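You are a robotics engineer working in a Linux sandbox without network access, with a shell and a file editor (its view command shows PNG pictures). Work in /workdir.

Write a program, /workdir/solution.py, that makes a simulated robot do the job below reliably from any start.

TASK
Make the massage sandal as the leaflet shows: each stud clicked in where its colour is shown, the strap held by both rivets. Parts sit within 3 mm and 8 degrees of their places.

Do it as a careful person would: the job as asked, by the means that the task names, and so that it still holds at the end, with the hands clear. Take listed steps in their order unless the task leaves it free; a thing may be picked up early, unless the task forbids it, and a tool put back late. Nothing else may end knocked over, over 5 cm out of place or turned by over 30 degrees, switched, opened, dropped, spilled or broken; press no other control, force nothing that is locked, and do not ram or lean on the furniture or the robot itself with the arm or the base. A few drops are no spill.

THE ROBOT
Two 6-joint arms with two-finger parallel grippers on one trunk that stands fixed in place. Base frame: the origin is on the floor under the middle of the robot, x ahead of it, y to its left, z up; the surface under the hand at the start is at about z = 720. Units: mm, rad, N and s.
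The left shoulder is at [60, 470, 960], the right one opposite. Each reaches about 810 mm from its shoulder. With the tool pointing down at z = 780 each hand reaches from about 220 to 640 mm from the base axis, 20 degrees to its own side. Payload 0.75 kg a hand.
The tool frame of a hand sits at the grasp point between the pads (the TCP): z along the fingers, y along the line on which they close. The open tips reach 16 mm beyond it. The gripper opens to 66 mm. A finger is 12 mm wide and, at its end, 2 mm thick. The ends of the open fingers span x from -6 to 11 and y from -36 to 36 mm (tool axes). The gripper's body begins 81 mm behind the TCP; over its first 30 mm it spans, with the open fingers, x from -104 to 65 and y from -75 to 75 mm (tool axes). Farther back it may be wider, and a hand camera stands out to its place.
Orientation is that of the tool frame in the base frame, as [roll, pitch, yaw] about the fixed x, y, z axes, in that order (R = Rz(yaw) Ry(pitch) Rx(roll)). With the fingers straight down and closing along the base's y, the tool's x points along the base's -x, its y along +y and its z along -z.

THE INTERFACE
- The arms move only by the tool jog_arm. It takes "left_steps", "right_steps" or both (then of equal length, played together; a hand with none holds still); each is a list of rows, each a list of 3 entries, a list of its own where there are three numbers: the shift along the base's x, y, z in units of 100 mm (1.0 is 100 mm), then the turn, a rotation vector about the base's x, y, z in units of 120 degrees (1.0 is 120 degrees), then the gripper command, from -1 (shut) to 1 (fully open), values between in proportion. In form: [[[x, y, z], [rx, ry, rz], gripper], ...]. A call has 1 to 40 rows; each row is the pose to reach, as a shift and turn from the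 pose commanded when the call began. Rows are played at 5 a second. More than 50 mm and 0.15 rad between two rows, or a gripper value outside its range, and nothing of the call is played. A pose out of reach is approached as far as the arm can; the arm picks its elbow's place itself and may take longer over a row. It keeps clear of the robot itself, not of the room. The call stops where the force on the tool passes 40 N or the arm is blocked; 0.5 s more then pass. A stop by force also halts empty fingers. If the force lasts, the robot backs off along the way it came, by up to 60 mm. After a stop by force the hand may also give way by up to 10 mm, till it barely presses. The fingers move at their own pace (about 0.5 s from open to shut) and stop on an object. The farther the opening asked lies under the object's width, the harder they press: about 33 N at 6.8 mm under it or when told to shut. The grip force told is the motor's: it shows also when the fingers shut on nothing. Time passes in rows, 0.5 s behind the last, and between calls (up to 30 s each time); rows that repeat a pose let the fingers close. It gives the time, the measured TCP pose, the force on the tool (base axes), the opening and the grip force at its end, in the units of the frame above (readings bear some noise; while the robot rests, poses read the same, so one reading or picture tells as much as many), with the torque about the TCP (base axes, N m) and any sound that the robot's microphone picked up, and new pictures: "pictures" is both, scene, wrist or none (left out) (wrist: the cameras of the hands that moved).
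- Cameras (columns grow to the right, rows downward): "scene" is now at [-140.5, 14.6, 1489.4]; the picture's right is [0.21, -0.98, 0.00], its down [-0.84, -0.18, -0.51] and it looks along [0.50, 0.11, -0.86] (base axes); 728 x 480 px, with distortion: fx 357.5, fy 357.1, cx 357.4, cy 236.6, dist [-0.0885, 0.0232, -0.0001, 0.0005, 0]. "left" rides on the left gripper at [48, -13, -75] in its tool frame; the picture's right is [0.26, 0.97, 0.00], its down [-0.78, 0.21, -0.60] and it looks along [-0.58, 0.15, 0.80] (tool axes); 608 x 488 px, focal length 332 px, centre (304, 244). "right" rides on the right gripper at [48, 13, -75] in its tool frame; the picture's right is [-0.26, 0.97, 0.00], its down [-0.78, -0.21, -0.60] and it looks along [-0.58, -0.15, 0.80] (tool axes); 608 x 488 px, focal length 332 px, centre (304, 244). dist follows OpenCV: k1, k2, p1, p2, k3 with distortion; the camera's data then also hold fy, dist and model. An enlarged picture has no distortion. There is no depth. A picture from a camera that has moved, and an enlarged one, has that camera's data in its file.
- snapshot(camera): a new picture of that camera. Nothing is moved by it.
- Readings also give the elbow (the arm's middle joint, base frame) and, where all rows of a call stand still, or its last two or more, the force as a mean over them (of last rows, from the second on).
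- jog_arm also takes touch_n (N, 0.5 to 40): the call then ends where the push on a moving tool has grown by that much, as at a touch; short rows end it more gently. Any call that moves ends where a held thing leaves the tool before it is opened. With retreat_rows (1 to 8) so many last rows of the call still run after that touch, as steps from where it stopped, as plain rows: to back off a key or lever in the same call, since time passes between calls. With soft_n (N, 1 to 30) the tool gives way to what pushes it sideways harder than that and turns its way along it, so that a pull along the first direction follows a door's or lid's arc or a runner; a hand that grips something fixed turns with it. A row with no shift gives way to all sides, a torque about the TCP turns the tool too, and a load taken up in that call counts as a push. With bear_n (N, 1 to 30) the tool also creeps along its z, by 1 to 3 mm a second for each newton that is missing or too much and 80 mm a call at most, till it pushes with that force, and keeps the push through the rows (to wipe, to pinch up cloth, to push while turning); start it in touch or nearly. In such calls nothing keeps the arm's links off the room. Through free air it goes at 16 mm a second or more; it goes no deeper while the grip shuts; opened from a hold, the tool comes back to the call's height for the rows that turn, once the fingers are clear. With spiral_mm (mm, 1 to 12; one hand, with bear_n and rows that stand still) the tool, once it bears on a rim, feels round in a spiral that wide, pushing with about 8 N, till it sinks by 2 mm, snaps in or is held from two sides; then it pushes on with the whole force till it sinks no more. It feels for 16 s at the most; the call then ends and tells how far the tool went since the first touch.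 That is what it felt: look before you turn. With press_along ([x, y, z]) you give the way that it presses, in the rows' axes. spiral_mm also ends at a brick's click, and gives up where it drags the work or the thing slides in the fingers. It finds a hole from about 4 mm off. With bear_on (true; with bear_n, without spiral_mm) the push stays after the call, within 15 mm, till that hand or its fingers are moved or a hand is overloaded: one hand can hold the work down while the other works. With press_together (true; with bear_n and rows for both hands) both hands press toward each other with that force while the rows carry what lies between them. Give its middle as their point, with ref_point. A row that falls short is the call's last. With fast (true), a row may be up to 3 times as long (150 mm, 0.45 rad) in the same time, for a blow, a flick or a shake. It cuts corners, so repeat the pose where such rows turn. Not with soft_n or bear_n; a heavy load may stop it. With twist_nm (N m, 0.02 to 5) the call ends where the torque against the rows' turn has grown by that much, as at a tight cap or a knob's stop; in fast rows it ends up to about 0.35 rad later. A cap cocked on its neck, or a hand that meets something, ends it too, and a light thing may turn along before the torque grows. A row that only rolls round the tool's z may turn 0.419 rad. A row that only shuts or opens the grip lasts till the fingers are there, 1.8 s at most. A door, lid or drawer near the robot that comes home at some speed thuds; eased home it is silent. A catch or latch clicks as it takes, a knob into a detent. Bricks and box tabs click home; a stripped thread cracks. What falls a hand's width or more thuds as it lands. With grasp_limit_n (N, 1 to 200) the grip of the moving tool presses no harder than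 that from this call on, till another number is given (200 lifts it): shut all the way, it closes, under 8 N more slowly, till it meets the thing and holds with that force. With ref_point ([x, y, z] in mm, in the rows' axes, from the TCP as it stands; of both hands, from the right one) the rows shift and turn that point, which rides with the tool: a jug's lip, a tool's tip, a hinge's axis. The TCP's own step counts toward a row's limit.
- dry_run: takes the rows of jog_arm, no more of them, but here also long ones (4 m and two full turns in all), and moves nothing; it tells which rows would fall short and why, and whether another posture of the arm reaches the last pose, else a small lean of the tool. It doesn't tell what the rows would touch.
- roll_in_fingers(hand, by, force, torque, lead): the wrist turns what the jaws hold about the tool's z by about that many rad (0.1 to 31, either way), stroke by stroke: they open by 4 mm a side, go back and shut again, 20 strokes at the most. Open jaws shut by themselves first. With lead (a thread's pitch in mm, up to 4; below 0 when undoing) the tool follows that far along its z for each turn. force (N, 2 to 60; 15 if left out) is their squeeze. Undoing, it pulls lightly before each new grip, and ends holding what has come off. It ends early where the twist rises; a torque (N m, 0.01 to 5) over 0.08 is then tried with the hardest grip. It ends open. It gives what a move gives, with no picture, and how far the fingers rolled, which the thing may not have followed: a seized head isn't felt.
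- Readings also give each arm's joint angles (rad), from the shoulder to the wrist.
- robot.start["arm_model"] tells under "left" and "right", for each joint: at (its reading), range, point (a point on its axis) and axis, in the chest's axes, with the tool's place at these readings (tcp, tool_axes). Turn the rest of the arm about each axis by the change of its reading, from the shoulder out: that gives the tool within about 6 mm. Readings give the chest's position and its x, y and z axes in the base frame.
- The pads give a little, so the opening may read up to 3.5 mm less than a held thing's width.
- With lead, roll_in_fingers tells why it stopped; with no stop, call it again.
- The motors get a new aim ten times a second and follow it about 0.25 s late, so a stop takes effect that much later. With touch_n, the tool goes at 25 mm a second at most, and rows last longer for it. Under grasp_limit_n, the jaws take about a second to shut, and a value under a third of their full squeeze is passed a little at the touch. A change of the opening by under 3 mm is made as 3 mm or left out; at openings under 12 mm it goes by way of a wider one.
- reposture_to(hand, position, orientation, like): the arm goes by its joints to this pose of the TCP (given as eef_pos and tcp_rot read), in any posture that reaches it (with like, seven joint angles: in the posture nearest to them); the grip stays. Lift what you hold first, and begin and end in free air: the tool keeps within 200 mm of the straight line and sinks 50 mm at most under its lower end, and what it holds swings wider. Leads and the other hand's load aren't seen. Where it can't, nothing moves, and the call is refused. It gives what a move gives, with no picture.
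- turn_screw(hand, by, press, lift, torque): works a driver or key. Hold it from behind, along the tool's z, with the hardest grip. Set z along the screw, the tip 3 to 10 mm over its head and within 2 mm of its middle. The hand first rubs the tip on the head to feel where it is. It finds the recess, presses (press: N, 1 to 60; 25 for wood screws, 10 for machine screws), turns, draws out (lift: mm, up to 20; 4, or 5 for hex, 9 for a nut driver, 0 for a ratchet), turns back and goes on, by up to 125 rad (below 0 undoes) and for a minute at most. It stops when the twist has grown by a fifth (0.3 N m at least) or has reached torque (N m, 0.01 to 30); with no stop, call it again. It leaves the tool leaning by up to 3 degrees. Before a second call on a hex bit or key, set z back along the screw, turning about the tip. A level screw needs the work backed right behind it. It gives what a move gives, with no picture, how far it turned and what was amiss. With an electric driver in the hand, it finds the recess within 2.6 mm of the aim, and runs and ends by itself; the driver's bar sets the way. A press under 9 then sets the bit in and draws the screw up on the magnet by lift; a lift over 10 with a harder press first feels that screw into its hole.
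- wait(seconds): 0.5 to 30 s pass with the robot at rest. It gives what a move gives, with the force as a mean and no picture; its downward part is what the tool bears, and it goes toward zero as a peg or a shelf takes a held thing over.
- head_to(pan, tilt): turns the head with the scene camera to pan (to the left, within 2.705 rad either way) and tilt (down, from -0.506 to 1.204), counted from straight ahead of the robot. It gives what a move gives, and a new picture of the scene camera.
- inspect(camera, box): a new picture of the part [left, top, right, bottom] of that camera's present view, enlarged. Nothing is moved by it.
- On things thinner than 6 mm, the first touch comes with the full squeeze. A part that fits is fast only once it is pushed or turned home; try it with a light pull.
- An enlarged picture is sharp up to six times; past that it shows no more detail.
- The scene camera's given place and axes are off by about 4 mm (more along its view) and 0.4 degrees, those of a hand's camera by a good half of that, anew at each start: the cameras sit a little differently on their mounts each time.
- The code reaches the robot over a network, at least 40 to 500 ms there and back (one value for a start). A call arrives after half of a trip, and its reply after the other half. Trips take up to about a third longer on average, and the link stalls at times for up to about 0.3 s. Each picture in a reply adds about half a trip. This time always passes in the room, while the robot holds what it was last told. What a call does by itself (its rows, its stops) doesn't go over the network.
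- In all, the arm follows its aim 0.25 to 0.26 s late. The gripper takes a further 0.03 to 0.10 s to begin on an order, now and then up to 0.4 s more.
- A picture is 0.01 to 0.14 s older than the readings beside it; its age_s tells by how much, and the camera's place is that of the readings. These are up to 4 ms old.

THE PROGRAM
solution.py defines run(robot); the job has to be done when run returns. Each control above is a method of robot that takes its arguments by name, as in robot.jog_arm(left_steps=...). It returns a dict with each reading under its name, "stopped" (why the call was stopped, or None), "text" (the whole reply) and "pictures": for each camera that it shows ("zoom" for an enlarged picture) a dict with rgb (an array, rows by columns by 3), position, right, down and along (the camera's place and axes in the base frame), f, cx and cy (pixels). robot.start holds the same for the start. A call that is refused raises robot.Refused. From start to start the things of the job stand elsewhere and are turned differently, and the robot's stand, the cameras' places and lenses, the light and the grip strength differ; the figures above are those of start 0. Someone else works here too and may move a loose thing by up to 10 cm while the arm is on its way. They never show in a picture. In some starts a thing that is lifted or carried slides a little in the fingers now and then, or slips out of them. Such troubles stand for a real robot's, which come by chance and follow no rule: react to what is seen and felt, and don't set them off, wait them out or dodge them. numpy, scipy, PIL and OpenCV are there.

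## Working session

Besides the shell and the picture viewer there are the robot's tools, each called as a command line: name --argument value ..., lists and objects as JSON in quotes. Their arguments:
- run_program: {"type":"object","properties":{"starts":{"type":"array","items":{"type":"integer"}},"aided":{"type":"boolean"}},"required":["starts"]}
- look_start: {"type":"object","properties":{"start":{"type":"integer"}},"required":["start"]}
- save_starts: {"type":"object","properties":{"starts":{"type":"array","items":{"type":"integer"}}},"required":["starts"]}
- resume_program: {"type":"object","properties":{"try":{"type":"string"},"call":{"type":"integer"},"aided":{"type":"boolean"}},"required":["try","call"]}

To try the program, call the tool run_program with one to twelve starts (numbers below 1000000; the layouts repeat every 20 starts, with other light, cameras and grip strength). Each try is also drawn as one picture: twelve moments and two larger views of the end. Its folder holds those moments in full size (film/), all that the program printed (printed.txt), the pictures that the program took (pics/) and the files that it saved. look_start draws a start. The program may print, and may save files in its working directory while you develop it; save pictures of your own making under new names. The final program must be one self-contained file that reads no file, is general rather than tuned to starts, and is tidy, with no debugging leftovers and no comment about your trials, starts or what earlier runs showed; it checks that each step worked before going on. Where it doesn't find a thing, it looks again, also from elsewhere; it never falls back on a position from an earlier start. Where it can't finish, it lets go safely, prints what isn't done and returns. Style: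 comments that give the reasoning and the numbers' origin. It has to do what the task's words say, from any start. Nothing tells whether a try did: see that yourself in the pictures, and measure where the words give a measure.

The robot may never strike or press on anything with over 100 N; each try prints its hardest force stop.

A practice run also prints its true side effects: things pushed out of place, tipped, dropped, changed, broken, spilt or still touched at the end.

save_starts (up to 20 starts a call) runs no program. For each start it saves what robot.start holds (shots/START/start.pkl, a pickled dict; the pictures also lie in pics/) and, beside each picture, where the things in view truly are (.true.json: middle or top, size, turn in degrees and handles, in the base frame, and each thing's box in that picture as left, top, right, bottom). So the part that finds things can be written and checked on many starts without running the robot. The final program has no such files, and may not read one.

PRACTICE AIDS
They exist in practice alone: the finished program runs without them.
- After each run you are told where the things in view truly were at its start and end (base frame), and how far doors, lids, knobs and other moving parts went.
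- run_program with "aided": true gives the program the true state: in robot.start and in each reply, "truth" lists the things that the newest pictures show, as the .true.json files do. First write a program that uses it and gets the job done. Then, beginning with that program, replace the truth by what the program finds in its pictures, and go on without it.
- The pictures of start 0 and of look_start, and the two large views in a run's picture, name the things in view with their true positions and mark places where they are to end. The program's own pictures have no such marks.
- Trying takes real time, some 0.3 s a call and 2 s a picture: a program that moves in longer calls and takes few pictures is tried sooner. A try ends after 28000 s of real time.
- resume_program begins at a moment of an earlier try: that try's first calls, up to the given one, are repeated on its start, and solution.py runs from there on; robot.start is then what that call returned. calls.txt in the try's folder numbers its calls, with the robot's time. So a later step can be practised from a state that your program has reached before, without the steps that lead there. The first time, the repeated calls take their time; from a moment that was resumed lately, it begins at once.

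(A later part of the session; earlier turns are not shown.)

run_program --starts '[2008,2009,2010,2011,2012,2013,2014,2015,2016,2017,2018,2019]'

```text
start 2008: the program ran to its end; ended at 1748 s after 941 calls; force stops 0; side effects: none; picture: runs/054_start2008/film.png
truly, at the start (base frame, mm): wooden sandal sole middle [522.0, -50.0, 742.0], turned -90.0 degrees; black sandal strap middle [400.0, -64.0, 763.0], turned -178.0 degrees; large red massage stud middle [493.0, 123.0, 741.0], turned -145.0 degrees; medium yellow massage stud middle [335.0, 192.0, 738.0], turned 60.0 degrees; small blue massage stud middle [470.0, -260.0, 746.0], turned -90.0 degrees; large red massage stud middle [572.0, -306.0, 741.0], turned 166.0 degrees; medium yellow massage stud middle [549.0, 154.0, 738.0], turned -62.0 degrees; small blue massage stud middle [385.0, 129.0, 736.0], turned -19.0 degrees; medium yellow massage stud middle [557.0, -349.0, 738.0], turned -47.0 degrees; large red massage stud middle [529.0, 260.0, 741.0], turned 2.0 degrees; medium yellow massage stud middle [495.0, -352.0, 738.0], turned -87.0 degrees; small blue massage stud middle [439.0, 269.0, 736.0], turned 31.0 degrees; brass rivet middle [420.0, -260.0, 743.0], turned -90.0 degrees; brass rivet middle [366.0, -352.0, 736.0], turned -34.0 degrees; grey work board middle [460.0, -50.0, 732.0], turned -90.0 degrees; pale blue toothbrush middle [765.0, 241.0, 727.0], turned 95.0 degrees
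truly, at the end (base frame, mm): wooden sandal sole middle [381.0, -52.0, 742.0], turned -100.0 degrees; black sandal strap middle [375.0, -75.0, 780.0], turned -100.0 degrees; large red massage stud middle [404.0, -12.0, 756.0], turned -109.0 degrees; medium yellow massage stud middle [368.0, -7.0, 756.0], turned 62.0 degrees; small blue massage stud middle [367.0, -165.0, 755.0], turned 169.0 degrees; large red massage stud middle [390.0, -137.0, 756.0], turned -58.0 degrees; medium yellow massage stud middle [349.0, -128.0, 756.0], turned 89.0 degrees; small blue massage stud middle [376.0, 29.0, 755.0], turned 168.0 degrees; medium yellow massage stud middle [413.0, 22.0, 756.0], turned -72.0 degrees; large red massage stud middle [401.0, 57.0, 756.0], turned -19.0 degrees; medium yellow massage stud middle [373.0, -88.0, 756.0], turned -105.0 degrees; small blue massage stud middle [379.0, -49.0, 755.0], turned 155.0 degrees; brass rivet middle [341.0, -40.0, 756.0], turned 76.0 degrees; brass rivet middle [418.0, -54.0, 756.0], turned 78.0 degrees
Done: ten studs and both rivets have clicked in.

start 2009: the program ran to its end; ended at 2462 s after 1076 calls; force stops 0; side effects: none; picture: runs/054_start2009/film.png
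truly, at the start (base frame, mm): wooden sandal sole middle [535.0, -190.0, 742.0], turned -174.0 degrees; black sandal strap middle [383.0, -41.0, 763.0], turned 27.0 degrees; large red massage stud middle [477.0, 108.0, 747.0], turned -90.0 degrees; medium yellow massage stud middle [316.0, 130.0, 730.0], turned 180.0 degrees; small blue massage stud middle [474.0, -312.0, 746.0], turned -90.0 degrees; large red massage stud middle [551.0, -291.0, 741.0], turned 57.0 degrees; medium yellow massage stud middle [499.0, 67.0, 738.0], turned -107.0 degrees; small blue massage stud middle [459.0, 58.0, 736.0], turned -96.0 degrees; medium yellow massage stud middle [555.0, -352.0, 738.0], turned 65.0 degrees; large red massage stud middle [527.0, 157.0, 747.0], turned -90.0 degrees; medium yellow massage stud middle [477.0, -398.0, 738.0], turned 57.0 degrees; small blue massage stud middle [483.0, 190.0, 736.0], turned 37.0 degrees; brass rivet middle [375.0, -317.0, 736.0], turned 69.0 degrees; brass rivet middle [361.0, -376.0, 736.0], turned 64.0 degrees; grey work board middle [465.0, -102.0, 732.0], turned -90.0 degrees; cream brush cup middle [660.0, -470.0, 768.0], turned -90.0 degrees
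truly, at the end (base frame, mm): wooden sandal sole middle [382.0, -99.0, 742.0], turned -99.0 degrees; black sandal strap middle [376.0, -123.0, 780.0], turned -99.0 degrees; large red massage stud middle [393.0, -184.0, 756.0], turned -45.0 degrees; medium yellow massage stud middle [352.0, -176.0, 756.0], turned 16.0 degrees; small blue massage stud middle [380.0, -96.0, 755.0], turned -132.0 degrees; large red massage stud middle [399.0, 10.0, 756.0], turned -177.0 degrees; medium yellow massage stud middle [368.0, -55.0, 756.0], turned -15.0 degrees; small blue massage stud middle [375.0, -18.0, 755.0], turned -89.0 degrees; medium yellow massage stud middle [375.0, -135.0, 756.0], turned -43.0 degrees; large red massage stud middle [405.0, -58.0, 756.0], turned 179.0 degrees; medium yellow massage stud middle [412.0, -24.0, 756.0], turned -59.0 degrees; small blue massage stud middle [371.0, -212.0, 755.0], turned -61.0 degrees; brass rivet middle [342.0, -88.0, 756.0], turned 152.0 degrees; brass rivet middle [419.0, -100.0, 756.0], turned 136.0 degrees
Did not work: it is not where it was
Did not work: a yellow part is not where it was
Did not work: the fingers missed a yellow part
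Done: ten studs and both rivets have clicked in.

start 2010: the program ran to its end; ended at 1749 s after 917 calls; force stops 0; side effects: none; picture: runs/054_start2010/film.png
truly, at the start (base frame, mm): wooden sandal sole middle [477.0, 29.0, 742.0], turned 88.0 degrees; black sandal strap middle [317.0, 126.0, 763.0], turned -85.0 degrees; large red massage stud middle [420.0, 260.0, 747.0], turned -90.0 degrees; medium yellow massage stud middle [287.0, 348.0, 738.0], turned -29.0 degrees; small blue massage stud middle [420.0, -160.0, 746.0], turned -90.0 degrees; large red massage stud middle [522.0, -183.0, 741.0], turned -48.0 degrees; medium yellow massage stud middle [467.0, 222.0, 738.0], turned -37.0 degrees; small blue massage stud middle [273.0, 253.0, 736.0], turned 89.0 degrees; medium yellow massage stud middle [532.0, -236.0, 738.0], turned -55.0 degrees; large red massage stud middle [472.0, 342.0, 741.0], turned 94.0 degrees; medium yellow massage stud middle [446.0, -257.0, 738.0], turned 0.0 degrees; small blue massage stud middle [420.0, 310.0, 746.0], turned -90.0 degrees; brass rivet middle [350.0, -133.0, 736.0], turned 81.0 degrees; brass rivet middle [386.0, -278.0, 726.0], turned -88.0 degrees; grey work board middle [410.0, 50.0, 732.0], turned -90.0 degrees; cream brush cup middle [610.0, -320.0, 768.0], turned -90.0 degrees
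truly, at the end (base frame, mm): wooden sandal sole middle [375.0, 3.0, 742.0], turned 134.0 degrees; black sandal strap middle [359.0, 22.0, 780.0], turned 134.0 degrees; large red massage stud middle [393.0, -39.0, 756.0], turned 129.0 degrees; medium yellow massage stud middle [418.0, -12.0, 756.0], turned -180.0 degrees; small blue massage stud middle [442.0, -40.0, 755.0], turned -121.0 degrees; large red massage stud middle [451.0, -76.0, 756.0], turned -32.0 degrees; small blue massage stud middle [378.0, 4.0, 755.0], turned 149.0 degrees; medium yellow massage stud middle [332.0, 74.0, 756.0], turned 76.0 degrees; large red massage stud middle [300.0, 46.0, 756.0], turned -3.0 degrees; medium yellow massage stud middle [416.0, -66.0, 756.0], turned 168.0 degrees; small blue massage stud middle [291.0, 81.0, 755.0], turned -145.0 degrees; brass rivet middle [351.0, -25.0, 756.0], turned -85.0 degrees
Did not work: a blue part is not where it was
Done: ten studs and both rivets have clicked in.

start 2011: the program ran to its end; ended at 1689 s after 854 calls; force stops 0; side effects: none; picture: runs/054_start2011/film.png
truly, at the start (base frame, mm): wooden sandal sole middle [541.0, -60.0, 742.0], turned 30.0 degrees; black sandal strap middle [327.0, -162.0, 763.0], turned 98.0 degrees; large red massage stud middle [392.0, 40.0, 740.0], turned 180.0 degrees; medium yellow massage stud middle [315.0, 171.0, 738.0], turned -79.0 degrees; small blue massage stud middle [420.0, -310.0, 746.0], turned -90.0 degrees; large red massage stud middle [477.0, -257.0, 741.0], turned 171.0 degrees; medium yellow massage stud middle [529.0, 84.0, 738.0], turned -21.0 degrees; small blue massage stud middle [313.0, 57.0, 736.0], turned -73.0 degrees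; large red massage stud middle [510.0, 149.0, 741.0], turned 169.0 degrees; medium yellow massage stud middle [420.0, -360.0, 746.0], turned -90.0 degrees; small blue massage stud middle [420.0, 160.0, 746.0], turned -90.0 degrees; brass rivet middle [370.0, -310.0, 743.0], turned -90.0 degrees; brass rivet middle [281.0, -337.0, 736.0], turned -52.0 degrees; grey work board middle [410.0, -100.0, 732.0], turned -90.0 degrees
truly, at the end (base frame, mm): wooden sandal sole middle [390.0, -51.0, 742.0], turned -6.0 degrees; black sandal strap middle [414.0, -55.0, 780.0], turned -6.0 degrees; large red massage stud middle [475.0, -35.0, 756.0], turned 119.0 degrees; medium yellow massage stud middle [314.0, -25.0, 756.0], turned 60.0 degrees; small blue massage stud middle [504.0, -56.0, 755.0], turned -121.0 degrees; large red massage stud middle [280.0, -40.0, 756.0], turned 12.0 degrees; medium yellow massage stud middle [426.0, -57.0, 756.0], turned 75.0 degrees; small blue massage stud middle [310.0, -62.0, 755.0], turned -104.0 degrees; large red massage stud middle [349.0, -31.0, 756.0], turned 141.0 degrees; medium yellow massage stud middle [347.0, -68.0, 756.0], turned -166.0 degrees; small blue massage stud middle [387.0, -54.0, 755.0], turned -136.0 degrees; brass rivet middle [389.0, -14.0, 756.0], turned 164.0 degrees; brass rivet middle [382.0, -91.0, 756.0], turned 136.0 degrees
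Done: ten studs and both rivets have clicked in.

start 2012: the program ran to its end; ended at 2131 s after 956 calls; force stops 0; side effects: none; picture: runs/054_start2012/film.png
truly, at the start (base frame, mm): wooden sandal sole middle [539.0, 26.0, 742.0], turned -74.0 degrees; black sandal strap middle [338.0, -32.0, 763.0], turned -138.0 degrees; large red massage stud middle [408.0, 142.0, 740.0], turned -1.0 degrees; medium yellow massage stud middle [380.0, 295.0, 738.0], turned -92.0 degrees; small blue massage stud middle [416.0, -208.0, 746.0], turned -90.0 degrees; large red massage stud middle [520.0, -228.0, 741.0], turned -44.0 degrees; medium yellow massage stud middle [537.0, 231.0, 738.0], turned -55.0 degrees; small blue massage stud middle [363.0, 157.0, 736.0], turned 39.0 degrees; medium yellow massage stud middle [466.0, -258.0, 746.0], turned -90.0 degrees; large red massage stud middle [546.0, 288.0, 741.0], turned 129.0 degrees; medium yellow massage stud middle [448.0, -297.0, 738.0], turned -37.0 degrees; small blue massage stud middle [418.0, 262.0, 746.0], turned -90.0 degrees; brass rivet middle [366.0, -208.0, 743.0], turned -90.0 degrees; brass rivet middle [351.0, -314.0, 736.0], turned -57.0 degrees; grey work board middle [407.0, 2.0, 732.0], turned -90.0 degrees
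truly, at the end (base frame, mm): wooden sandal sole middle [364.0, 38.0, 742.0], turned -40.0 degrees; black sandal strap middle [382.0, 21.0, 780.0], turned -40.0 degrees; large red massage stud middle [443.0, 3.0, 756.0], turned -136.0 degrees; medium yellow massage stud middle [316.0, 102.0, 756.0], turned 1.0 degrees; small blue massage stud middle [455.0, -30.0, 755.0], turned -152.0 degrees; large red massage stud middle [341.0, 78.0, 756.0], turned 105.0 degrees; medium yellow massage stud middle [391.0, 13.0, 756.0], turned 60.0 degrees; small blue massage stud middle [360.0, 37.0, 755.0], turned 60.0 degrees; medium yellow massage stud middle [414.0, -28.0, 756.0], turned 179.0 degrees; large red massage stud middle [280.0, 109.0, 756.0], turned 22.0 degrees; medium yellow massage stud middle [319.0, 49.0, 756.0], turned -90.0 degrees; small blue massage stud middle [292.0, 74.0, 755.0], turned -106.0 degrees; brass rivet middle [334.0, 9.0, 756.0], turned 122.0 degrees; brass rivet middle [385.0, 69.0, 756.0], turned 169.0 degrees
Done: ten studs and both rivets have clicked in.

start 2013: the program ran to its end; ended at 2248 s after 994 calls; force stops 2, the hardest at 47 N; side effects: none; picture: runs/054_start2013/film.png
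truly, at the start (base frame, mm): wooden sandal sole middle [552.0, -169.0, 742.0], turned 51.0 degrees; black sandal strap middle [353.0, -90.0, 763.0], turned -101.0 degrees; large red massage stud middle [420.0, 10.0, 747.0], turned -90.0 degrees; medium yellow massage stud middle [316.0, 82.0, 738.0], turned -73.0 degrees; small blue massage stud middle [420.0, -410.0, 746.0], turned -90.0 degrees; large red massage stud middle [525.0, -396.0, 741.0], turned 47.0 degrees; medium yellow massage stud middle [523.0, 19.0, 738.0], turned -5.0 degrees; small blue massage stud middle [350.0, -21.0, 736.0], turned -43.0 degrees; medium yellow massage stud middle [493.0, -500.0, 738.0], turned 46.0 degrees; large red massage stud middle [493.0, 94.0, 741.0], turned 0.0 degrees; medium yellow massage stud middle [440.0, -493.0, 738.0], turned -32.0 degrees; small blue massage stud middle [454.0, 106.0, 736.0], turned 42.0 degrees; brass rivet middle [394.0, -379.0, 736.0], turned 27.0 degrees; brass rivet middle [322.0, -501.0, 736.0], turned -18.0 degrees; grey work board middle [410.0, -200.0, 732.0], turned -90.0 degrees
truly, at the end (base frame, mm): wooden sandal sole middle [398.0, -103.0, 742.0], turned -3.0 degrees; black sandal strap middle [422.0, -106.0, 780.0], turned -3.0 degrees; large red massage stud middle [356.0, -85.0, 756.0], turned -26.0 degrees; medium yellow massage stud middle [356.0, -122.0, 756.0], turned -64.0 degrees; small blue massage stud middle [319.0, -118.0, 755.0], turned -111.0 degrees; large red massage stud middle [482.0, -83.0, 756.0], turned -19.0 degrees; medium yellow massage stud middle [321.0, -82.0, 756.0], turned 90.0 degrees; small blue massage stud middle [512.0, -103.0, 755.0], turned -71.0 degrees; large red massage stud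 middle [288.0, -98.0, 756.0], turned -17.0 degrees; medium yellow massage stud middle [435.0, -107.0, 756.0], turned -74.0 degrees; small blue massage stud middle [396.0, -106.0, 755.0], turned -72.0 degrees; brass rivet middle [396.0, -66.0, 756.0], turned 165.0 degrees; brass rivet middle [392.0, -144.0, 756.0], turned -177.0 degrees
Done: ten studs and both rivets have clicked in.

start 2014: the program ran to its end; ended at 1881 s after 969 calls; force stops 0; side effects: none; picture: runs/054_start2014/film.png
truly, at the start (base frame, mm): wooden sandal sole middle [540.0, 19.0, 742.0], turned -50.0 degrees; black sandal strap middle [313.0, 19.0, 763.0], turned -112.0 degrees; large red massage stud middle [420.0, 210.0, 747.0], turned -90.0 degrees; medium yellow massage stud middle [327.0, 285.0, 738.0], turned -126.0 degrees; small blue massage stud middle [420.0, -210.0, 746.0], turned -90.0 degrees; large red massage stud middle [517.0, -237.0, 741.0], turned -36.0 degrees; medium yellow massage stud middle [470.0, 210.0, 746.0], turned -90.0 degrees; small blue massage stud middle [273.0, 237.0, 736.0], turned 64.0 degrees; medium yellow massage stud middle [488.0, -293.0, 738.0], turned 69.0 degrees; large red massage stud middle [491.0, 312.0, 741.0], turned -63.0 degrees; medium yellow massage stud middle [420.0, -260.0, 746.0], turned -90.0 degrees; small blue massage stud middle [399.0, 306.0, 736.0], turned -141.0 degrees; brass rivet middle [370.0, -210.0, 743.0], turned -90.0 degrees; brass rivet middle [296.0, -282.0, 736.0], turned -153.0 degrees; grey work board middle [410.0, 0.0, 732.0], turned -90.0 degrees
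truly, at the end (base frame, mm): wooden sandal sole middle [381.0, -122.0, 742.0], turned 15.0 degrees; black sandal strap middle [406.0, -118.0, 780.0], turned 15.0 degrees; large red massage stud middle [335.0, -117.0, 756.0], turned 151.0 degrees; medium yellow massage stud middle [417.0, -114.0, 756.0], turned 74.0 degrees; small blue massage stud middle [490.0, -87.0, 755.0], turned -148.0 degrees; large red massage stud middle [455.0, -77.0, 756.0], turned -116.0 degrees; medium yellow massage stud middle [301.0, -124.0, 756.0], turned -165.0 degrees; small blue massage stud middle [311.0, -160.0, 755.0], turned 127.0 degrees; medium yellow massage stud middle [347.0, -152.0, 756.0], turned -60.0 degrees; large red massage stud middle [275.0, -150.0, 756.0], turned 144.0 degrees; medium yellow massage stud middle [464.0, -118.0, 756.0], turned 164.0 degrees; small blue massage stud middle [380.0, -125.0, 755.0], turned 98.0 degrees; brass rivet middle [368.0, -87.0, 756.0], turned 140.0 degrees; brass rivet middle [388.0, -162.0, 756.0], turned -162.0 degrees
Done: ten studs and both rivets have clicked in.

start 2015: the program ran to its end; ended at 29 s after 24 calls; force stops 0; side effects: none; picture: runs/054_start2015/film.png
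truly, at the start (base frame, mm): wooden sandal sole middle [534.0, -66.0, 742.0], turned -46.0 degrees; black sandal strap middle [321.0, -84.0, 763.0], turned -109.0 degrees; large red massage stud middle [420.0, 160.0, 747.0], turned -90.0 degrees; medium yellow massage stud middle [356.0, 256.0, 738.0], turned 58.0 degrees; small blue massage stud middle [420.0, -260.0, 746.0], turned -90.0 degrees; large red massage stud middle [498.0, -270.0, 741.0], turned -166.0 degrees; medium yellow massage stud middle [526.0, 161.0, 738.0], turned 36.0 degrees; small blue massage stud middle [325.0, 94.0, 736.0], turned 59.0 degrees; medium yellow massage stud middle [443.0, -367.0, 738.0], turned 63.0 degrees; large red massage stud middle [467.0, 281.0, 731.0], turned 54.0 degrees; medium yellow massage stud middle [385.0, -340.0, 738.0], turned -120.0 degrees; small blue massage stud middle [394.0, 251.0, 736.0], turned 41.0 degrees; brass rivet middle [338.0, -296.0, 736.0], turned 98.0 degrees; brass rivet middle [292.0, -368.0, 736.0], turned -61.0 degrees; grey work board middle [410.0, -50.0, 732.0], turned -90.0 degrees
truly, at the end (base frame, mm): wooden sandal sole middle [534.0, -66.0, 742.0], turned -46.0 degrees; black sandal strap middle [321.0, -84.0, 763.0], turned -109.0 degrees; large red massage stud middle [420.0, 160.0, 747.0], turned -90.0 degrees; medium yellow massage stud middle [356.0, 256.0, 738.0], turned 58.0 degrees; small blue massage stud middle [420.0, -260.0, 746.0], turned -90.0 degrees; large red massage stud middle [498.0, -270.0, 741.0], turned -166.0 degrees; medium yellow massage stud middle [526.0, 161.0, 738.0], turned 36.0 degrees; small blue massage stud middle [325.0, 94.0, 736.0], turned 59.0 degrees; medium yellow massage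 stud middle [443.0, -367.0, 738.0], turned 63.0 degrees; large red massage stud middle [467.0, 281.0, 731.0], turned 54.0 degrees; medium yellow massage stud middle [385.0, -340.0, 738.0], turned -120.0 degrees; small blue massage stud middle [394.0, 251.0, 736.0], turned 41.0 degrees; brass rivet middle [338.0, -296.0, 736.0], turned 98.0 degrees; brass rivet middle [292.0, -368.0, 736.0], turned -61.0 degrees
Did not work: the board is not in sight
Did not work: the board is not in sight
Did not work: the board is not in sight
Did not work: the board is not in sight
Did not work: the board is not in sight
Did not work: the board is not in sight
Did not work: the board is not in sight
Did not work: the board is not in sight
Did not work: the board is not in sight
Did not work: the board is not in sight
Did not work: the board is not in sight
Did not work: the board is not in sight
Did not work: the board is not in sight
Not done: 3 red part(s) not clicked in; 4 yellow part(s) not clicked in; 3 blue part(s) not clicked in; 2 brass part(s) not clicked in; the strap is not on the sole

start 2016: the program ran to its end; ended at 2442 s after 1111 calls; force stops 0; side effects: none; picture: runs/054_start2016/film.png
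truly, at the start (base frame, mm): wooden sandal sole middle [553.0, -103.0, 742.0], turned -30.0 degrees; black sandal strap middle [328.0, 28.0, 763.0], turned -91.0 degrees; large red massage stud middle [431.0, 99.0, 741.0], turned -55.0 degrees; medium yellow massage stud middle [337.0, 223.0, 738.0], turned -96.0 degrees; small blue massage stud middle [420.0, -268.0, 746.0], turned -91.0 degrees; large red massage stud middle [470.0, -269.0, 747.0], turned -91.0 degrees; medium yellow massage stud middle [507.0, 164.0, 738.0], turned 49.0 degrees; small blue massage stud middle [352.0, 118.0, 736.0], turned 48.0 degrees; medium yellow massage stud middle [511.0, -332.0, 738.0], turned -52.0 degrees; large red massage stud middle [513.0, 245.0, 741.0], turned -175.0 degrees; medium yellow massage stud middle [419.0, -318.0, 746.0], turned -91.0 degrees; small blue massage stud middle [401.0, 259.0, 736.0], turned 12.0 degrees; brass rivet middle [307.0, -285.0, 736.0], turned 83.0 degrees; brass rivet middle [338.0, -310.0, 736.0], turned 30.0 degrees; grey work board middle [412.0, -58.0, 732.0], turned -91.0 degrees
truly, at the end (base frame, mm): wooden sandal sole middle [408.0, -106.0, 742.0], turned -20.0 degrees; black sandal strap middle [430.0, -116.0, 780.0], turned -20.0 degrees; medium yellow massage stud middle [442.0, -121.0, 756.0], turned 129.0 degrees; small blue massage stud middle [405.0, -108.0, 755.0], turned -109.0 degrees; large red massage stud middle [373.0, -76.0, 756.0], turned 168.0 degrees; medium yellow massage stud middle [362.0, -112.0, 756.0], turned -62.0 degrees; small blue massage stud middle [328.0, -97.0, 755.0], turned -58.0 degrees; medium yellow massage stud middle [477.0, -151.0, 756.0], turned 167.0 degrees; large red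 massage stud middle [305.0, -68.0, 756.0], turned 149.0 degrees; medium yellow massage stud middle [341.0, -62.0, 756.0], turned -73.0 degrees; small blue massage stud middle [517.0, -140.0, 755.0], turned -104.0 degrees; brass rivet middle [390.0, -143.0, 756.0], turned 134.0 degrees; brass rivet middle [417.0, -70.0, 756.0], turned 166.0 degrees
Did not work: a yellow part is not where it was
Done: ten studs and both rivets have clicked in.

start 2017: the program ran to its end; ended at 1727 s after 826 calls; force stops 0; side effects: none; picture: runs/054_start2017/film.png
truly, at the start (base frame, mm): wooden sandal sole middle [531.0, 32.0, 742.0], turned -71.0 degrees; black sandal strap middle [344.0, -5.0, 763.0], turned -85.0 degrees; large red massage stud middle [403.0, 157.0, 741.0], turned 63.0 degrees; medium yellow massage stud middle [323.0, 268.0, 738.0], turned 65.0 degrees; small blue massage stud middle [420.0, -210.0, 746.0], turned -90.0 degrees; large red massage stud middle [470.0, -210.0, 747.0], turned -90.0 degrees; medium yellow massage stud middle [470.0, 210.0, 746.0], turned -90.0 degrees; small blue massage stud middle [370.0, 210.0, 746.0], turned -90.0 degrees; medium yellow massage stud middle [550.0, -232.0, 738.0], turned -48.0 degrees; large red massage stud middle [526.0, 276.0, 741.0], turned -26.0 degrees; medium yellow massage stud middle [423.0, -286.0, 740.0], turned -27.0 degrees; small blue massage stud middle [420.0, 260.0, 746.0], turned -90.0 degrees; brass rivet middle [347.0, -184.0, 736.0], turned -75.0 degrees; brass rivet middle [355.0, -306.0, 736.0], turned 52.0 degrees; grey work board middle [410.0, 0.0, 732.0], turned -90.0 degrees
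truly, at the end (base frame, mm): wooden sandal sole middle [393.0, -72.0, 742.0], turned -11.0 degrees; black sandal strap middle [416.0, -79.0, 780.0], turned -10.0 degrees; large red massage stud middle [284.0, -52.0, 756.0], turned -73.0 degrees; medium yellow massage stud middle [469.0, -105.0, 756.0], turned -104.0 degrees; small blue massage stud middle [312.0, -76.0, 755.0], turned -74.0 degrees; large red massage stud middle [479.0, -64.0, 756.0], turned -179.0 degrees; medium yellow massage stud middle [319.0, -40.0, 756.0], turned 170.0 degrees; small blue massage stud middle [390.0, -75.0, 755.0], turned 162.0 degrees; medium yellow massage stud middle [348.0, -85.0, 756.0], turned -90.0 degrees; large red massage stud middle [353.0, -48.0, 756.0], turned -132.0 degrees; medium yellow massage stud middle [429.0, -81.0, 756.0], turned -76.0 degrees; small blue massage stud middle [506.0, -87.0, 755.0], turned -28.0 degrees; brass rivet middle [396.0, -35.0, 756.0], turned 165.0 degrees; brass rivet middle [381.0, -112.0, 756.0], turned 138.0 degrees
Did not work: the strap is not where it was
Done: ten studs and both rivets have clicked in.

start 2018: the program ran to its end; ended at 2166 s after 1105 calls; force stops 0; side effects: none; picture: runs/054_start2018/film.png
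truly, at the start (base frame, mm): wooden sandal sole middle [530.0, 36.0, 742.0], turned -91.0 degrees; black sandal strap middle [294.0, -21.0, 758.0], turned 97.0 degrees; large red massage stud middle [444.0, 193.0, 741.0], turned -129.0 degrees; medium yellow massage stud middle [315.0, 297.0, 738.0], turned -99.0 degrees; small blue massage stud middle [424.0, -175.0, 746.0], turned -90.0 degrees; large red massage stud middle [552.0, -172.0, 741.0], turned 127.0 degrees; medium yellow massage stud middle [505.0, 249.0, 738.0], turned 14.0 degrees; small blue massage stud middle [311.0, 198.0, 736.0], turned -93.0 degrees; medium yellow massage stud middle [522.0, -268.0, 738.0], turned -7.0 degrees; large red massage stud middle [475.0, 326.0, 741.0], turned -134.0 degrees; medium yellow massage stud middle [424.0, -225.0, 746.0], turned -90.0 degrees; small blue massage stud middle [420.0, 295.0, 746.0], turned -90.0 degrees; brass rivet middle [394.0, -150.0, 736.0], turned -63.0 degrees; brass rivet middle [328.0, -200.0, 736.0], turned 27.0 degrees; grey work board middle [412.0, 35.0, 732.0], turned -90.0 degrees
truly, at the end (base frame, mm): wooden sandal sole middle [357.0, 15.0, 742.0], turned -124.0 degrees; black sandal strap middle [342.0, -4.0, 780.0], turned -124.0 degrees; large red massage stud middle [395.0, 41.0, 756.0], turned 160.0 degrees; medium yellow massage stud middle [416.0, 69.0, 756.0], turned 60.0 degrees; small blue massage stud middle [298.0, -82.0, 755.0], turned -18.0 degrees; large red massage stud middle [330.0, -67.0, 756.0], turned 87.0 degrees; medium yellow massage stud middle [363.0, 61.0, 756.0], turned -120.0 degrees; small blue massage stud middle [386.0, 90.0, 755.0], turned -178.0 degrees; medium yellow massage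 stud middle [297.0, -42.0, 756.0], turned 118.0 degrees; large red massage stud middle [420.0, 106.0, 756.0], turned -119.0 degrees; medium yellow massage stud middle [335.0, -14.0, 756.0], turned -165.0 degrees; small blue massage stud middle [356.0, 18.0, 755.0], turned -130.0 degrees; brass rivet middle [326.0, 41.0, 756.0], turned 61.0 degrees; brass rivet middle [390.0, -3.0, 756.0], turned 58.0 degrees
Did not work: it is not where it was
Did not work: it slipped out of the left hand
Did not work: no part that is still needed can be taken
Did not work: the fingers do not get round a brass part
Done: ten studs and both rivets have clicked in.

start 2019: the program ran to its end; ended at 1930 s after 1004 calls; force stops 0; side effects: none; picture: runs/054_start2019/film.png
truly, at the start (base frame, mm): wooden sandal sole middle [501.0, -11.0, 742.0], turned -105.0 degrees; black sandal strap middle [287.0, -15.0, 760.0], turned -54.0 degrees; large red massage stud middle [389.0, 153.0, 741.0], turned 43.0 degrees; medium yellow massage stud middle [313.0, 269.0, 738.0], turned -33.0 degrees; small blue massage stud middle [415.0, -213.0, 746.0], turned -90.0 degrees; large red massage stud middle [465.0, -213.0, 747.0], turned -90.0 degrees; medium yellow massage stud middle [504.0, 221.0, 738.0], turned 43.0 degrees; small blue massage stud middle [318.0, 144.0, 736.0], turned -103.0 degrees; medium yellow massage stud middle [542.0, -307.0, 738.0], turned 58.0 degrees; large red massage stud middle [469.0, 257.0, 747.0], turned -90.0 degrees; medium yellow massage stud middle [386.0, -307.0, 738.0], turned 21.0 degrees; small blue massage stud middle [420.0, 288.0, 736.0], turned 49.0 degrees; brass rivet middle [335.0, -242.0, 736.0], turned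 49.0 degrees; brass rivet middle [365.0, -262.0, 743.0], turned -90.0 degrees; grey work board middle [407.0, -3.0, 732.0], turned -90.0 degrees
truly, at the end (base frame, mm): wooden sandal sole middle [373.0, -61.0, 742.0], turned -53.0 degrees; black sandal strap middle [386.0, -82.0, 780.0], turned -53.0 degrees; large red massage stud middle [442.0, -113.0, 756.0], turned -36.0 degrees; medium yellow massage stud middle [341.0, 12.0, 756.0], turned 90.0 degrees; small blue massage stud middle [311.0, -10.0, 755.0], turned 165.0 degrees; large red massage stud middle [360.0, -17.0, 756.0], turned -180.0 degrees; medium yellow massage stud middle [332.0, -41.0, 756.0], turned -60.0 degrees; small blue massage stud middle [446.0, -149.0, 755.0], turned -105.0 degrees; medium yellow massage stud middle [394.0, -92.0, 756.0], turned -164.0 degrees; large red massage stud middle [307.0, 27.0, 756.0], turned -179.0 degrees; medium yellow massage stud middle [407.0, -137.0, 756.0], turned -61.0 degrees; small blue massage stud middle [369.0, -61.0, 755.0], turned -75.0 degrees; brass rivet middle [400.0, -36.0, 756.0], turned 161.0 degrees; brass rivet middle [338.0, -82.0, 756.0], turned 91.0 degrees
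Did not work: a brass part did not click
Done: ten studs and both rivets have clicked in.
```

```bash
cd /workdir && ls runs/054_start2015 runs/054_start2015/pics | head -60; grep -n "board is not in sight" -B62 -A22 src/d_world.py
```

```text
runs/054_start2015:
calls.txt
film
film.png
pics
printed.txt
solution.py

runs/054_start2015/pics:
000_left.json
000_left.png
000_right.json
000_right.png
000_scene.json
000_scene.png
003_left.json
003_left.png
006_right.json
006_right.png
007_scene.json
007_scene.png
008_zoom.json
008_zoom.png
009_zoom.json
009_zoom.png
010_scene.json
010_scene.png
011_zoom.json
011_zoom.png
012_zoom.json
012_zoom.png
013_scene.json
013_scene.png
014_zoom.json
014_zoom.png
015_zoom.json
015_zoom.png
016_scene.json
016_scene.png
017_zoom.json
017_zoom.png
018_zoom.json
018_zoom.png
019_scene.json
019_scene.png
020_zoom.json
020_zoom.png
021_zoom.json
021_zoom.png
022_scene.json
022_scene.png
023_zoom.json
023_zoom.png
024_zoom.json
024_zoom.png
025_scene.json
025_scene.png
026_zoom.json
026_zoom.png
152-
153-    def on_the_brink(self, part):
154-        """Whether a part lies so near the board's front edge that it could roll off to the floor at any time."""
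155-        return (part.level == BOARD and (part.axis is None or abs(part.axis[2]) < 0.5)
156-                and (part.middle - self.board[0]) @ self.board[1][:, 0] < 10 - BOARD_HALF[0])
157-
158-    def heights(self, without=(), later=()):
159-        """A chart of the tops of all things but those named or given, and of studs in the holes to be filled later."""
160-        chart = np.full(Chart.shape, TABLE, np.float32)
161-        for xs, ys, height in CLUTTER:
162-            Chart.fill(chart, self.on_board(rectangle(xs, ys)), TABLE + height)
163-        chart[Chart.points[..., 0] < PLINTH_FRONT] = PLINTH_TOP
164-        for part in self.parts:     # where a part lies, there is no clutter
165-            Chart.fill(chart, part.middle + CIRCLE * 30, TABLE)
166-        Chart.fill(chart, self.on_board(rectangle(*np.outer(BOARD_HALF, (-1, 1)))), BOARD)
167-        solids = [self.on_board(rack) for rack in RACKS]
168-        solids += [points for part in self.parts if part not in without for points in part.solids()]
169-        if 'sole' not in without:
170-            Chart.fill(chart, self.on_sole(SOLE_EDGE), SOLE)
171-            solids += [self.seated_part(k).solids()[0] for k in {*self.filled, *later} if k not in without]
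172-        if self.strap is not None and 'strap' not in without and not (self.strap_seated and 'sole' in without):
173-            solids += [piece.at(*self.strap) for piece in STRAP]
174-        for points in sorted(solids, key=lambda points: points[:, 2].max()):
175-            top = Chart.fill(np.zeros_like(chart), plan_of(points), points[:, 2].max())
176-            np.maximum(chart, top, out=chart)
177-        return chart
178-
179-    # -------------------------------------------------------- looking
180-    def aim_head(self, pan):
181-        """At this tilt the board, 0.95 m off, is in the middle of the picture."""
182-        if pan != self.pan:
183-            self.pan, self.wide = pan, View(self.link.call('head_to', pan=pan, tilt=0.8)['pictures']['scene'])
184-
185-    def zoom(self, point, width):
186-        reply = self.link.call('inspect', camera='scene', box=self.wide.zoom_box(point, width))
187-        return View(reply['pictures']['zoom'], -self.nearer)
188-
189-    def survey(self, doubt=0):
190-        """Finds everything anew. The arms must be out of the way."""
191-        view = self.zoom(np.array([450.0, 0, BOARD]) if self.board is None else self.board[0] + UP * BOARD, 1300)
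192-        self.find_board(view)
193-        tiles = [self.zoom(self.on_board(middle), 600) for middle, _, _ in TILES]
194-        self.fit_board(tiles[::2], [view, *tiles])
195-        self.find_sole(view)
196-        self.strap_seated = bool(self.filled & set(RIVETS)) or self.studs_in() and self.strap_sits()
197-        if self.strap_seated:
198-            self.strap = self.sole
199-        else:
200-            self.find_strap(view, doubt)
201-        self.find_parts(tiles)
202-
203-    def find_board(self, view):
204-        """By its two wooden racks and its wooden margin, with grey round them."""
205-        half = np.outer(BOARD_HALF, (-1, 1))
206-        pattern = [(rectangle(*half) - (15, 0, 0), 0.7), (rectangle(*half * 0.97) - (15, 0, 0), 0)]
207-        for rack in RACKS:
208-            middle = rack.mean(0)
209-            pattern += [(middle + (plan_of(rack) - middle) * 1.45, -0.8), (plan_of(rack) - (7, 0, 0), 0),
210-                        (plan_of(rack), 1)]
211-        score, place, yaw = Chart.best_fit(Chart.of(view, view.mask('wood'), RACK), pattern,
212-                                           np.radians(np.arange(-8, 8.1, 1)), Chart.points[..., 0] < 600)
213-        if score < 0.3:
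214:            raise Failed('the board is not in sight')
215-        self.board = np.r_[place, 0], rz(yaw)
216-
217-    def fit_board(self, ends, views):
218-        """More exactly by the free holes of the racks. Their spacing also tells the camera's true distance."""
219-        seen = [view.on_level(spot[:2], RACK) for view in ends for spot in find_holes(view, 15) if spot[2] < 6]
220-        seen, middle = np.reshape(seen, (-1, 1, 3)), self.board[0] + UP * RACK
221-        spots, holes = np.nonzero(norm(seen - self.on_board(RACK_HOLES)) < 12)
222-
223-        def residuals(x):
224-            position, axes = shifted(self.board, self.board[0], x[:6])
225-            return (position + RACK_HOLES[holes] @ axes.T * (1 + x[6]) - seen[spots, 0])[:, :2].ravel() / 0.5
226-
227-        x, _ = solve(residuals, np.zeros(7), np.array([3, 3, 1e-3, 1e-6, 1e-6, 0.01, 0.01]))
228-        self.board, step = shifted(self.board, self.board[0], x[:6]), (middle - views[0].origin) * x[6]
229-        self.nearer = self.nearer + step
230-        for view in views:
231-            view.origin = view.origin + step
232-        log('board', len(spots), self.board[0], np.degrees(azimuth_of(self.board[1][:, 0])), self.nearer, np.abs(_).max(initial=0) / 2)  #DEV
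233-
234-    def find_sole(self, view):
235-        """By its outline, and then exactly by its holes and studs."""
236-        wood = view.mask('wood').astype(np.uint8)
```

View /workdir/runs/054_start2015/pics/008_zoom.png

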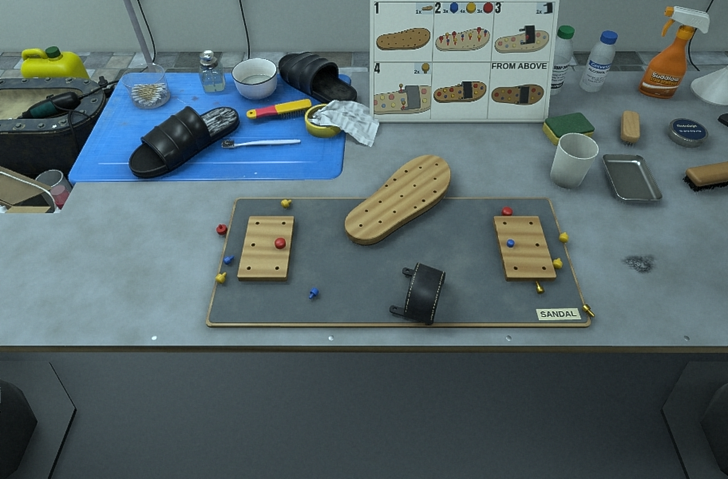

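```bash
cd /workdir && sed -n 1,215p src/b_vision.py
```

```text
# ---------------------------------------------------------------- pictures
class View:
    """An undistorted picture and its camera's place in some frame."""

    def __init__(self, picture, position=np.zeros(3), axes=np.eye(3)):
        """Position and axes are those of the wanted frame in the base frame."""
        self.rgb = np.asarray(picture['rgb'], np.float32)
        self.f = float(picture['f'])
        self.centre = np.array([picture['cx'], picture['cy']]) - 0.5   # to pixel middles
        self.size = np.array(self.rgb.shape[1::-1])
        u, _, v = np.linalg.svd(np.array([picture[k] for k in ('right', 'down', 'along')], float).T)
        self.origin, self.axes = axes.T @ (picture['position'] - position), axes.T @ u @ v
        self.masks = {}

    def depth(self, points):
        return (points - self.origin) @ self.axes[:, 2]

    def project(self, points):
        v = (points - self.origin) @ self.axes
        return self.centre + self.f * v[..., :2] / np.maximum(v[..., 2:], 1.0)

    def ray(self, pixel):
        d = (np.asarray(pixel, float) - self.centre) / self.f
        return np.concatenate([d, np.ones(d.shape[:-1] + (1,))], -1) @ self.axes.T

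    def on_level(self, pixel, z):
        d = self.ray(pixel)
        return self.origin + d * (z - self.origin[2]) / d[..., 2:]

    def scale(self, points):
        """Pixels per mm at these points."""
        return self.f / np.maximum(self.depth(points), 1.0)

    def inside(self, pixels, margin=0):
        return np.all((pixels >= margin) & (pixels < self.size - margin), -1)

    def sample(self, pixels, image=None):
        """The picture, or an image of its size, at a table of pixels."""
        return cv2.remap(np.asarray(self.rgb if image is None else image, np.float32), pixels.astype(np.float32),
                         None, cv2.INTER_LINEAR, borderMode=cv2.BORDER_REPLICATE)

    def zoom_box(self, point, width):
        """The part of the picture that is width mm wide round a point; sharp up to six times."""
        half = np.clip(width * self.scale(point) / self.size[0], 1 / 6, 0.98) * self.size / 2
        middle = np.clip(self.project(point), half, self.size - half)
        return np.r_[middle - half, middle + half].astype(int).tolist()

    def mask(self, colour):
        """Pixels of this colour, told by ratios so that shade does not matter.

        With a = log(R/G) and b = log(B/G), grey is at (0, 0), wood on the line
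        b = -1.5 a, yellow and brass near (0.3, -1.2), red at (1.1, -0.1) and blue
        at (-0.5, 0.5). The limits lie about a third of the way to each."""
        if not self.masks:
            logs = np.log(cv2.GaussianBlur(self.rgb, (0, 0), 0.9) + 8)
            a = logs[..., 0] - logs[..., 1] + 0.04      # the board's grey is a little blue
            b = logs[..., 2] - logs[..., 1] - 0.02
            yellow = (-b - 1.6 * a > 0.2) & (b < -0.4) & (a > 0.05)
            self.masks = {'yellow': yellow, 'brass': yellow,
                          'red': (a + 0.66 * b > 0.33) & (a > 0.4),
                          'blue': (b - a > 0.45) & (b > 0.2),
                          'wood': (a > 0.13) & (b < -0.16) & (np.abs(b + 1.5 * a) < 0.22)}
        return self.masks[colour]

    def rims(self, colour, gap):
        """The rims of the patches of this colour, with highlights up to gap pixels wide filled."""
        size = 2 * int(gap / 2 + 0.5) + 1
        mask = cv2.morphologyEx(self.mask(colour).astype(np.uint8), cv2.MORPH_CLOSE,
                                cv2.getStructuringElement(cv2.MORPH_ELLIPSE, (size, size)))
        return [c[:, 0] for c in cv2.findContours(mask, cv2.RETR_EXTERNAL, cv2.CHAIN_APPROX_NONE)[0]]


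class Hull:
    """The silhouette of convex points: its corners and the outward normal of the side after each."""

    def __init__(self, view, points):
        pixels = view.project(points)
        self.order = cv2.convexHull(pixels.astype(np.float32), returnPoints=False)[:, 0]
        self.corners = pixels[self.order]
        self.sides = np.concatenate([self.corners[1:], self.corners[:1]]) - self.corners
        self.normals = self.sides[:, ::-1] * [1, -1] / (norm(self.sides)[:, None] + 1e-9)

    def outside(self, pixels):
        """How far pixels lie outside (inside: below 0)."""
        return (pixels @ self.normals.T - (self.corners * self.normals).sum(1)).max(-1)

    def paint(self, image, corner=0, value=1):
        return cv2.fillConvexPoly(image, np.int32(np.clip(self.corners - corner, -3e4, 3e4) * 16), value, shift=4)


def solve(residuals, start, spread, rounds=12):
    """Robust least squares with a prior: the parameters lie within spread of 0.

    Residuals are in units of their noise; far ones count less (Cauchy weights),
    with a scale that shrinks as the fit settles. Returns parameters and residuals."""
    x = np.array(start, float)
    r = residuals(x)
    for _ in range(rounds if len(r) else 0):
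        jacobian = np.array([(residuals(x + step) - r) / 0.004 for step in np.diag(spread * 0.004)]).T
        weight = 1 / (1 + (r / max(2.0, 2.5 * np.median(np.abs(r)))) ** 2)
        normal = jacobian.T @ (weight[:, None] * jacobian) + np.eye(len(x))
        step = np.linalg.solve(normal, -jacobian.T @ (weight * r) - x / spread)
        step *= min(1.0, 1.5 / (norm(step) + 1e-9))
        x = x + step * spread
        r = residuals(x)
        if norm(step) < 0.003:
            break
    return x, r


def shifted(pose, pivot, x):
    """A pose after a turn by x[3:] about the pivot and a shift by x[:3], both in its own axes."""
    position, axes = pose
    rotation = turn(axes @ x[3:])
    return pivot + axes @ x[:3] + rotation @ (position - pivot), rotation @ axes


# ---------------------------------------------------------------- poses from edges
def outline(view, pieces, pose, hidden):
    """The points of a thing's silhouette that nothing hides.

    Returns them in the thing's frame, their normals in the picture and their pieces' numbers."""
    placed = [piece.at(*pose) for piece in pieces]
    shown = [k for k, points in enumerate(placed)
             if view.depth(points).min() > 10 and view.inside(view.project(points), -100).any()]
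    hulls = {k: Hull(view, placed[k]) for k in shown}
    depths = {k: view.depth(placed[k]).mean() for k in shown}
    covers = [Hull(view, points) for points in hidden]
    found = [(np.zeros((0, 3)), np.zeros((0, 2)), np.zeros(0, int))]
    for k, hull in hulls.items():
        if pieces[k].colour is None:
            continue
        scale, lengths = view.f / depths[k], norm(hull.sides)
        places = np.arange(0, lengths.sum() - 1e-6, max(0.6 * scale, 2))
        side = np.searchsorted(np.cumsum(lengths), places)
        share = 1 - ((np.cumsum(lengths)[side] - places) / (lengths[side] + 1e-9))[:, None]
        corners = pieces[k].points[hull.order]
        points = corners[side] + (np.roll(corners, -1, 0) - corners)[side] * share
        pixels = view.project(pose[0] + points @ pose[1].T)
        clear = view.inside(pixels, 6)
        # A piece of the same colour blots an edge out even from behind.
        others = [hulls[j] for j in shown if j != k and pieces[j].solid
                  and (depths[j] < depths[k] or pieces[j].colour == pieces[k].colour)]
        for cover in covers + others:
            clear[clear] = cover.outside(pixels[clear]) > max(0.5 * scale, 1)
        found.append((points[clear], hull.normals[side[clear]], np.full(clear.sum(), k)))
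    return [np.concatenate(column) for column in zip(*found)]


def nearest_edges(view, pixels, normals, reach, tints):
    """For each pixel the best edge of its tint within reach along its normal, and its strength."""
    steps = np.maximum(0.5, reach / 14)[:, None] * np.arange(-24, 25)
    lines = pixels[:, None] + normals[:, None] * steps[..., None]
    tangents = (normals[:, ::-1] * [1, -1])[:, None] * np.clip(reach / 4, 0.3, 1)[:, None, None]
    colours = sum(view.sample(lines + tangents * shift) for shift in (-3, -1, 1, 3)) / 4
    logs = np.log(colours + 12)
    jump = logs[:, :-6] - logs[:, 6:]
    # In deep shade hue fades, so any step in brightness counts a little as well.
    strength = np.maximum((jump * tints[:, None]).sum(2) + 0.15 * np.abs(jump.mean(2)), 0)
    best = (strength * np.exp(-0.5 * (steps[:, 3:-3] / reach[:, None]) ** 2)).argmax(1)
    rows = np.arange(len(pixels))[:, None]
    window = np.clip(best[:, None] + np.arange(-2, 9), 0, steps.shape[1] - 1)
    colours, steps = colours[rows, window], steps[rows, window]
    rise = np.maximum((np.diff(colours, axis=1) * (colours[:, -1:] - colours[:, :1])).sum(2), 1e-3) ** 2
    offset = ((steps[:, 1:] + steps[:, :-1]) / 2 * rise).sum(1) / rise.sum(1)
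    return pixels + normals * offset[:, None], strength[rows[:, 0], best]


def trace(views, pieces, pose, pivot, spread, hidden=(), reaches=(1.5, 0.8, 0.4, 0.3)):
    """Refines a pose on the pictures' edges, which are sought within reaches (mm) in turn.

    The pose may be off by spread (three shifts, three turns about the pivot). Returns it,
    and for each piece how many points of its outline show and how many lie on an edge."""
    x, tints = np.zeros(6), np.array([TINTS[piece.colour or 'dark'] for piece in pieces])
    shown = good = np.zeros(len(pieces))
    for reach in reaches:
        found, (position, axes) = [], shifted(pose, pivot, x)
        for view in views:
            points, normals, numbers = outline(view, pieces, (position, axes), hidden)
            if len(points):
                placed = position + points @ axes.T
                scale = view.scale(placed)
                edges, strength = nearest_edges(view, view.project(placed), normals,
                                                np.maximum(reach * scale, 1.5), tints[numbers])
                noise = np.maximum(0.12 * scale, 0.5) + 0.08 * reach * scale
                found.append((view, points, normals / noise[:, None], edges, strength > 0.06, numbers))
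        if not found:
            break

        def residuals(x):
            position, axes = shifted(pose, pivot, x)
            return np.concatenate([((view.project(position + points @ axes.T) - edges) * normals).sum(1)[sharp]
                                   for view, points, normals, edges, sharp, _ in found])

        x, r = solve(residuals, x, np.asarray(spread, float), 6)
        sharp, numbers = (np.concatenate([f[k] for f in found]) for k in (4, 5))
        shown = np.bincount(numbers, minlength=len(pieces))
        good = np.bincount(numbers[sharp], np.abs(r) < 1.3, len(pieces))
        for f, part in zip(found, np.split(np.abs(r) < 1.3, np.cumsum([f[4].sum() for f in found]))):  #DEV
            f[0].traced = {**getattr(f[0], 'traced', {}), id(pieces[0]): (f[3][f[4]], part)}  #DEV
    return shifted(pose, pivot, x), shown, good


# ---------------------------------------------------------------- studs in pictures
class Blob:
    """A patch of one colour, with its rim found to a fraction of a pixel."""

    def __init__(self, view, rim, scale, hidden=()):
        self.view, self.scale, self.light = view, scale, view.rgb.max(2)
        self.corner = np.maximum(rim.min(0) - int(12 * scale) - 2, 0)
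        span = np.minimum(rim.max(0) + int(12 * scale) + 2, view.size) - self.corner
        self.patch = cv2.fillPoly(np.zeros(span[::-1], np.uint8), [rim - self.corner], 1)
        self.middle = self.middle_of(self.patch)
```

save_starts --starts '[3000,3001,3002,3003,3004,3005,3006,3007,3008,3009,3010,3011,3012,3013,3014,3015,3016,3017,3018,2015]'

```text
shots/3000: start.pkl, pics/000_scene.true.json, pics/000_right.true.json, pics/000_left.true.json
shots/3001: start.pkl, pics/000_scene.true.json, pics/000_right.true.json, pics/000_left.true.json
shots/3002: start.pkl, pics/000_scene.true.json, pics/000_right.true.json, pics/000_left.true.json
shots/3003: start.pkl, pics/000_scene.true.json, pics/000_right.true.json, pics/000_left.true.json
shots/3004: start.pkl, pics/000_scene.true.json, pics/000_right.true.json, pics/000_left.true.json
shots/3005: start.pkl, pics/000_scene.true.json, pics/000_right.true.json, pics/000_left.true.json
shots/3006: start.pkl, pics/000_scene.true.json, pics/000_right.true.json, pics/000_left.true.json
shots/3007: start.pkl, pics/000_scene.true.json, pics/000_right.true.json, pics/000_left.true.json
shots/3008: start.pkl, pics/000_scene.true.json, pics/000_right.true.json, pics/000_left.true.json
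shots/3009: start.pkl, pics/000_scene.true.json, pics/000_right.true.json, pics/000_left.true.json
shots/3010: start.pkl, pics/000_scene.true.json, pics/000_right.true.json, pics/000_left.true.json
shots/3011: start.pkl, pics/000_scene.true.json, pics/000_right.true.json, pics/000_left.true.json
shots/3012: start.pkl, pics/000_scene.true.json, pics/000_right.true.json, pics/000_left.true.json
shots/3013: start.pkl, pics/000_scene.true.json, pics/000_right.true.json, pics/000_left.true.json
shots/3014: start.pkl, pics/000_scene.true.json, pics/000_right.true.json, pics/000_left.true.json
shots/3015: start.pkl, pics/000_scene.true.json, pics/000_right.true.json, pics/000_left.true.json
shots/3016: start.pkl, pics/000_scene.true.json, pics/000_right.true.json, pics/000_left.true.json
shots/3017: start.pkl, pics/000_scene.true.json, pics/000_right.true.json, pics/000_left.true.json
shots/3018: start.pkl, pics/000_scene.true.json, pics/000_right.true.json, pics/000_left.true.json
shots/2015: start.pkl, pics/000_scene.true.json, pics/000_right.true.json, pics/000_left.true.json
```

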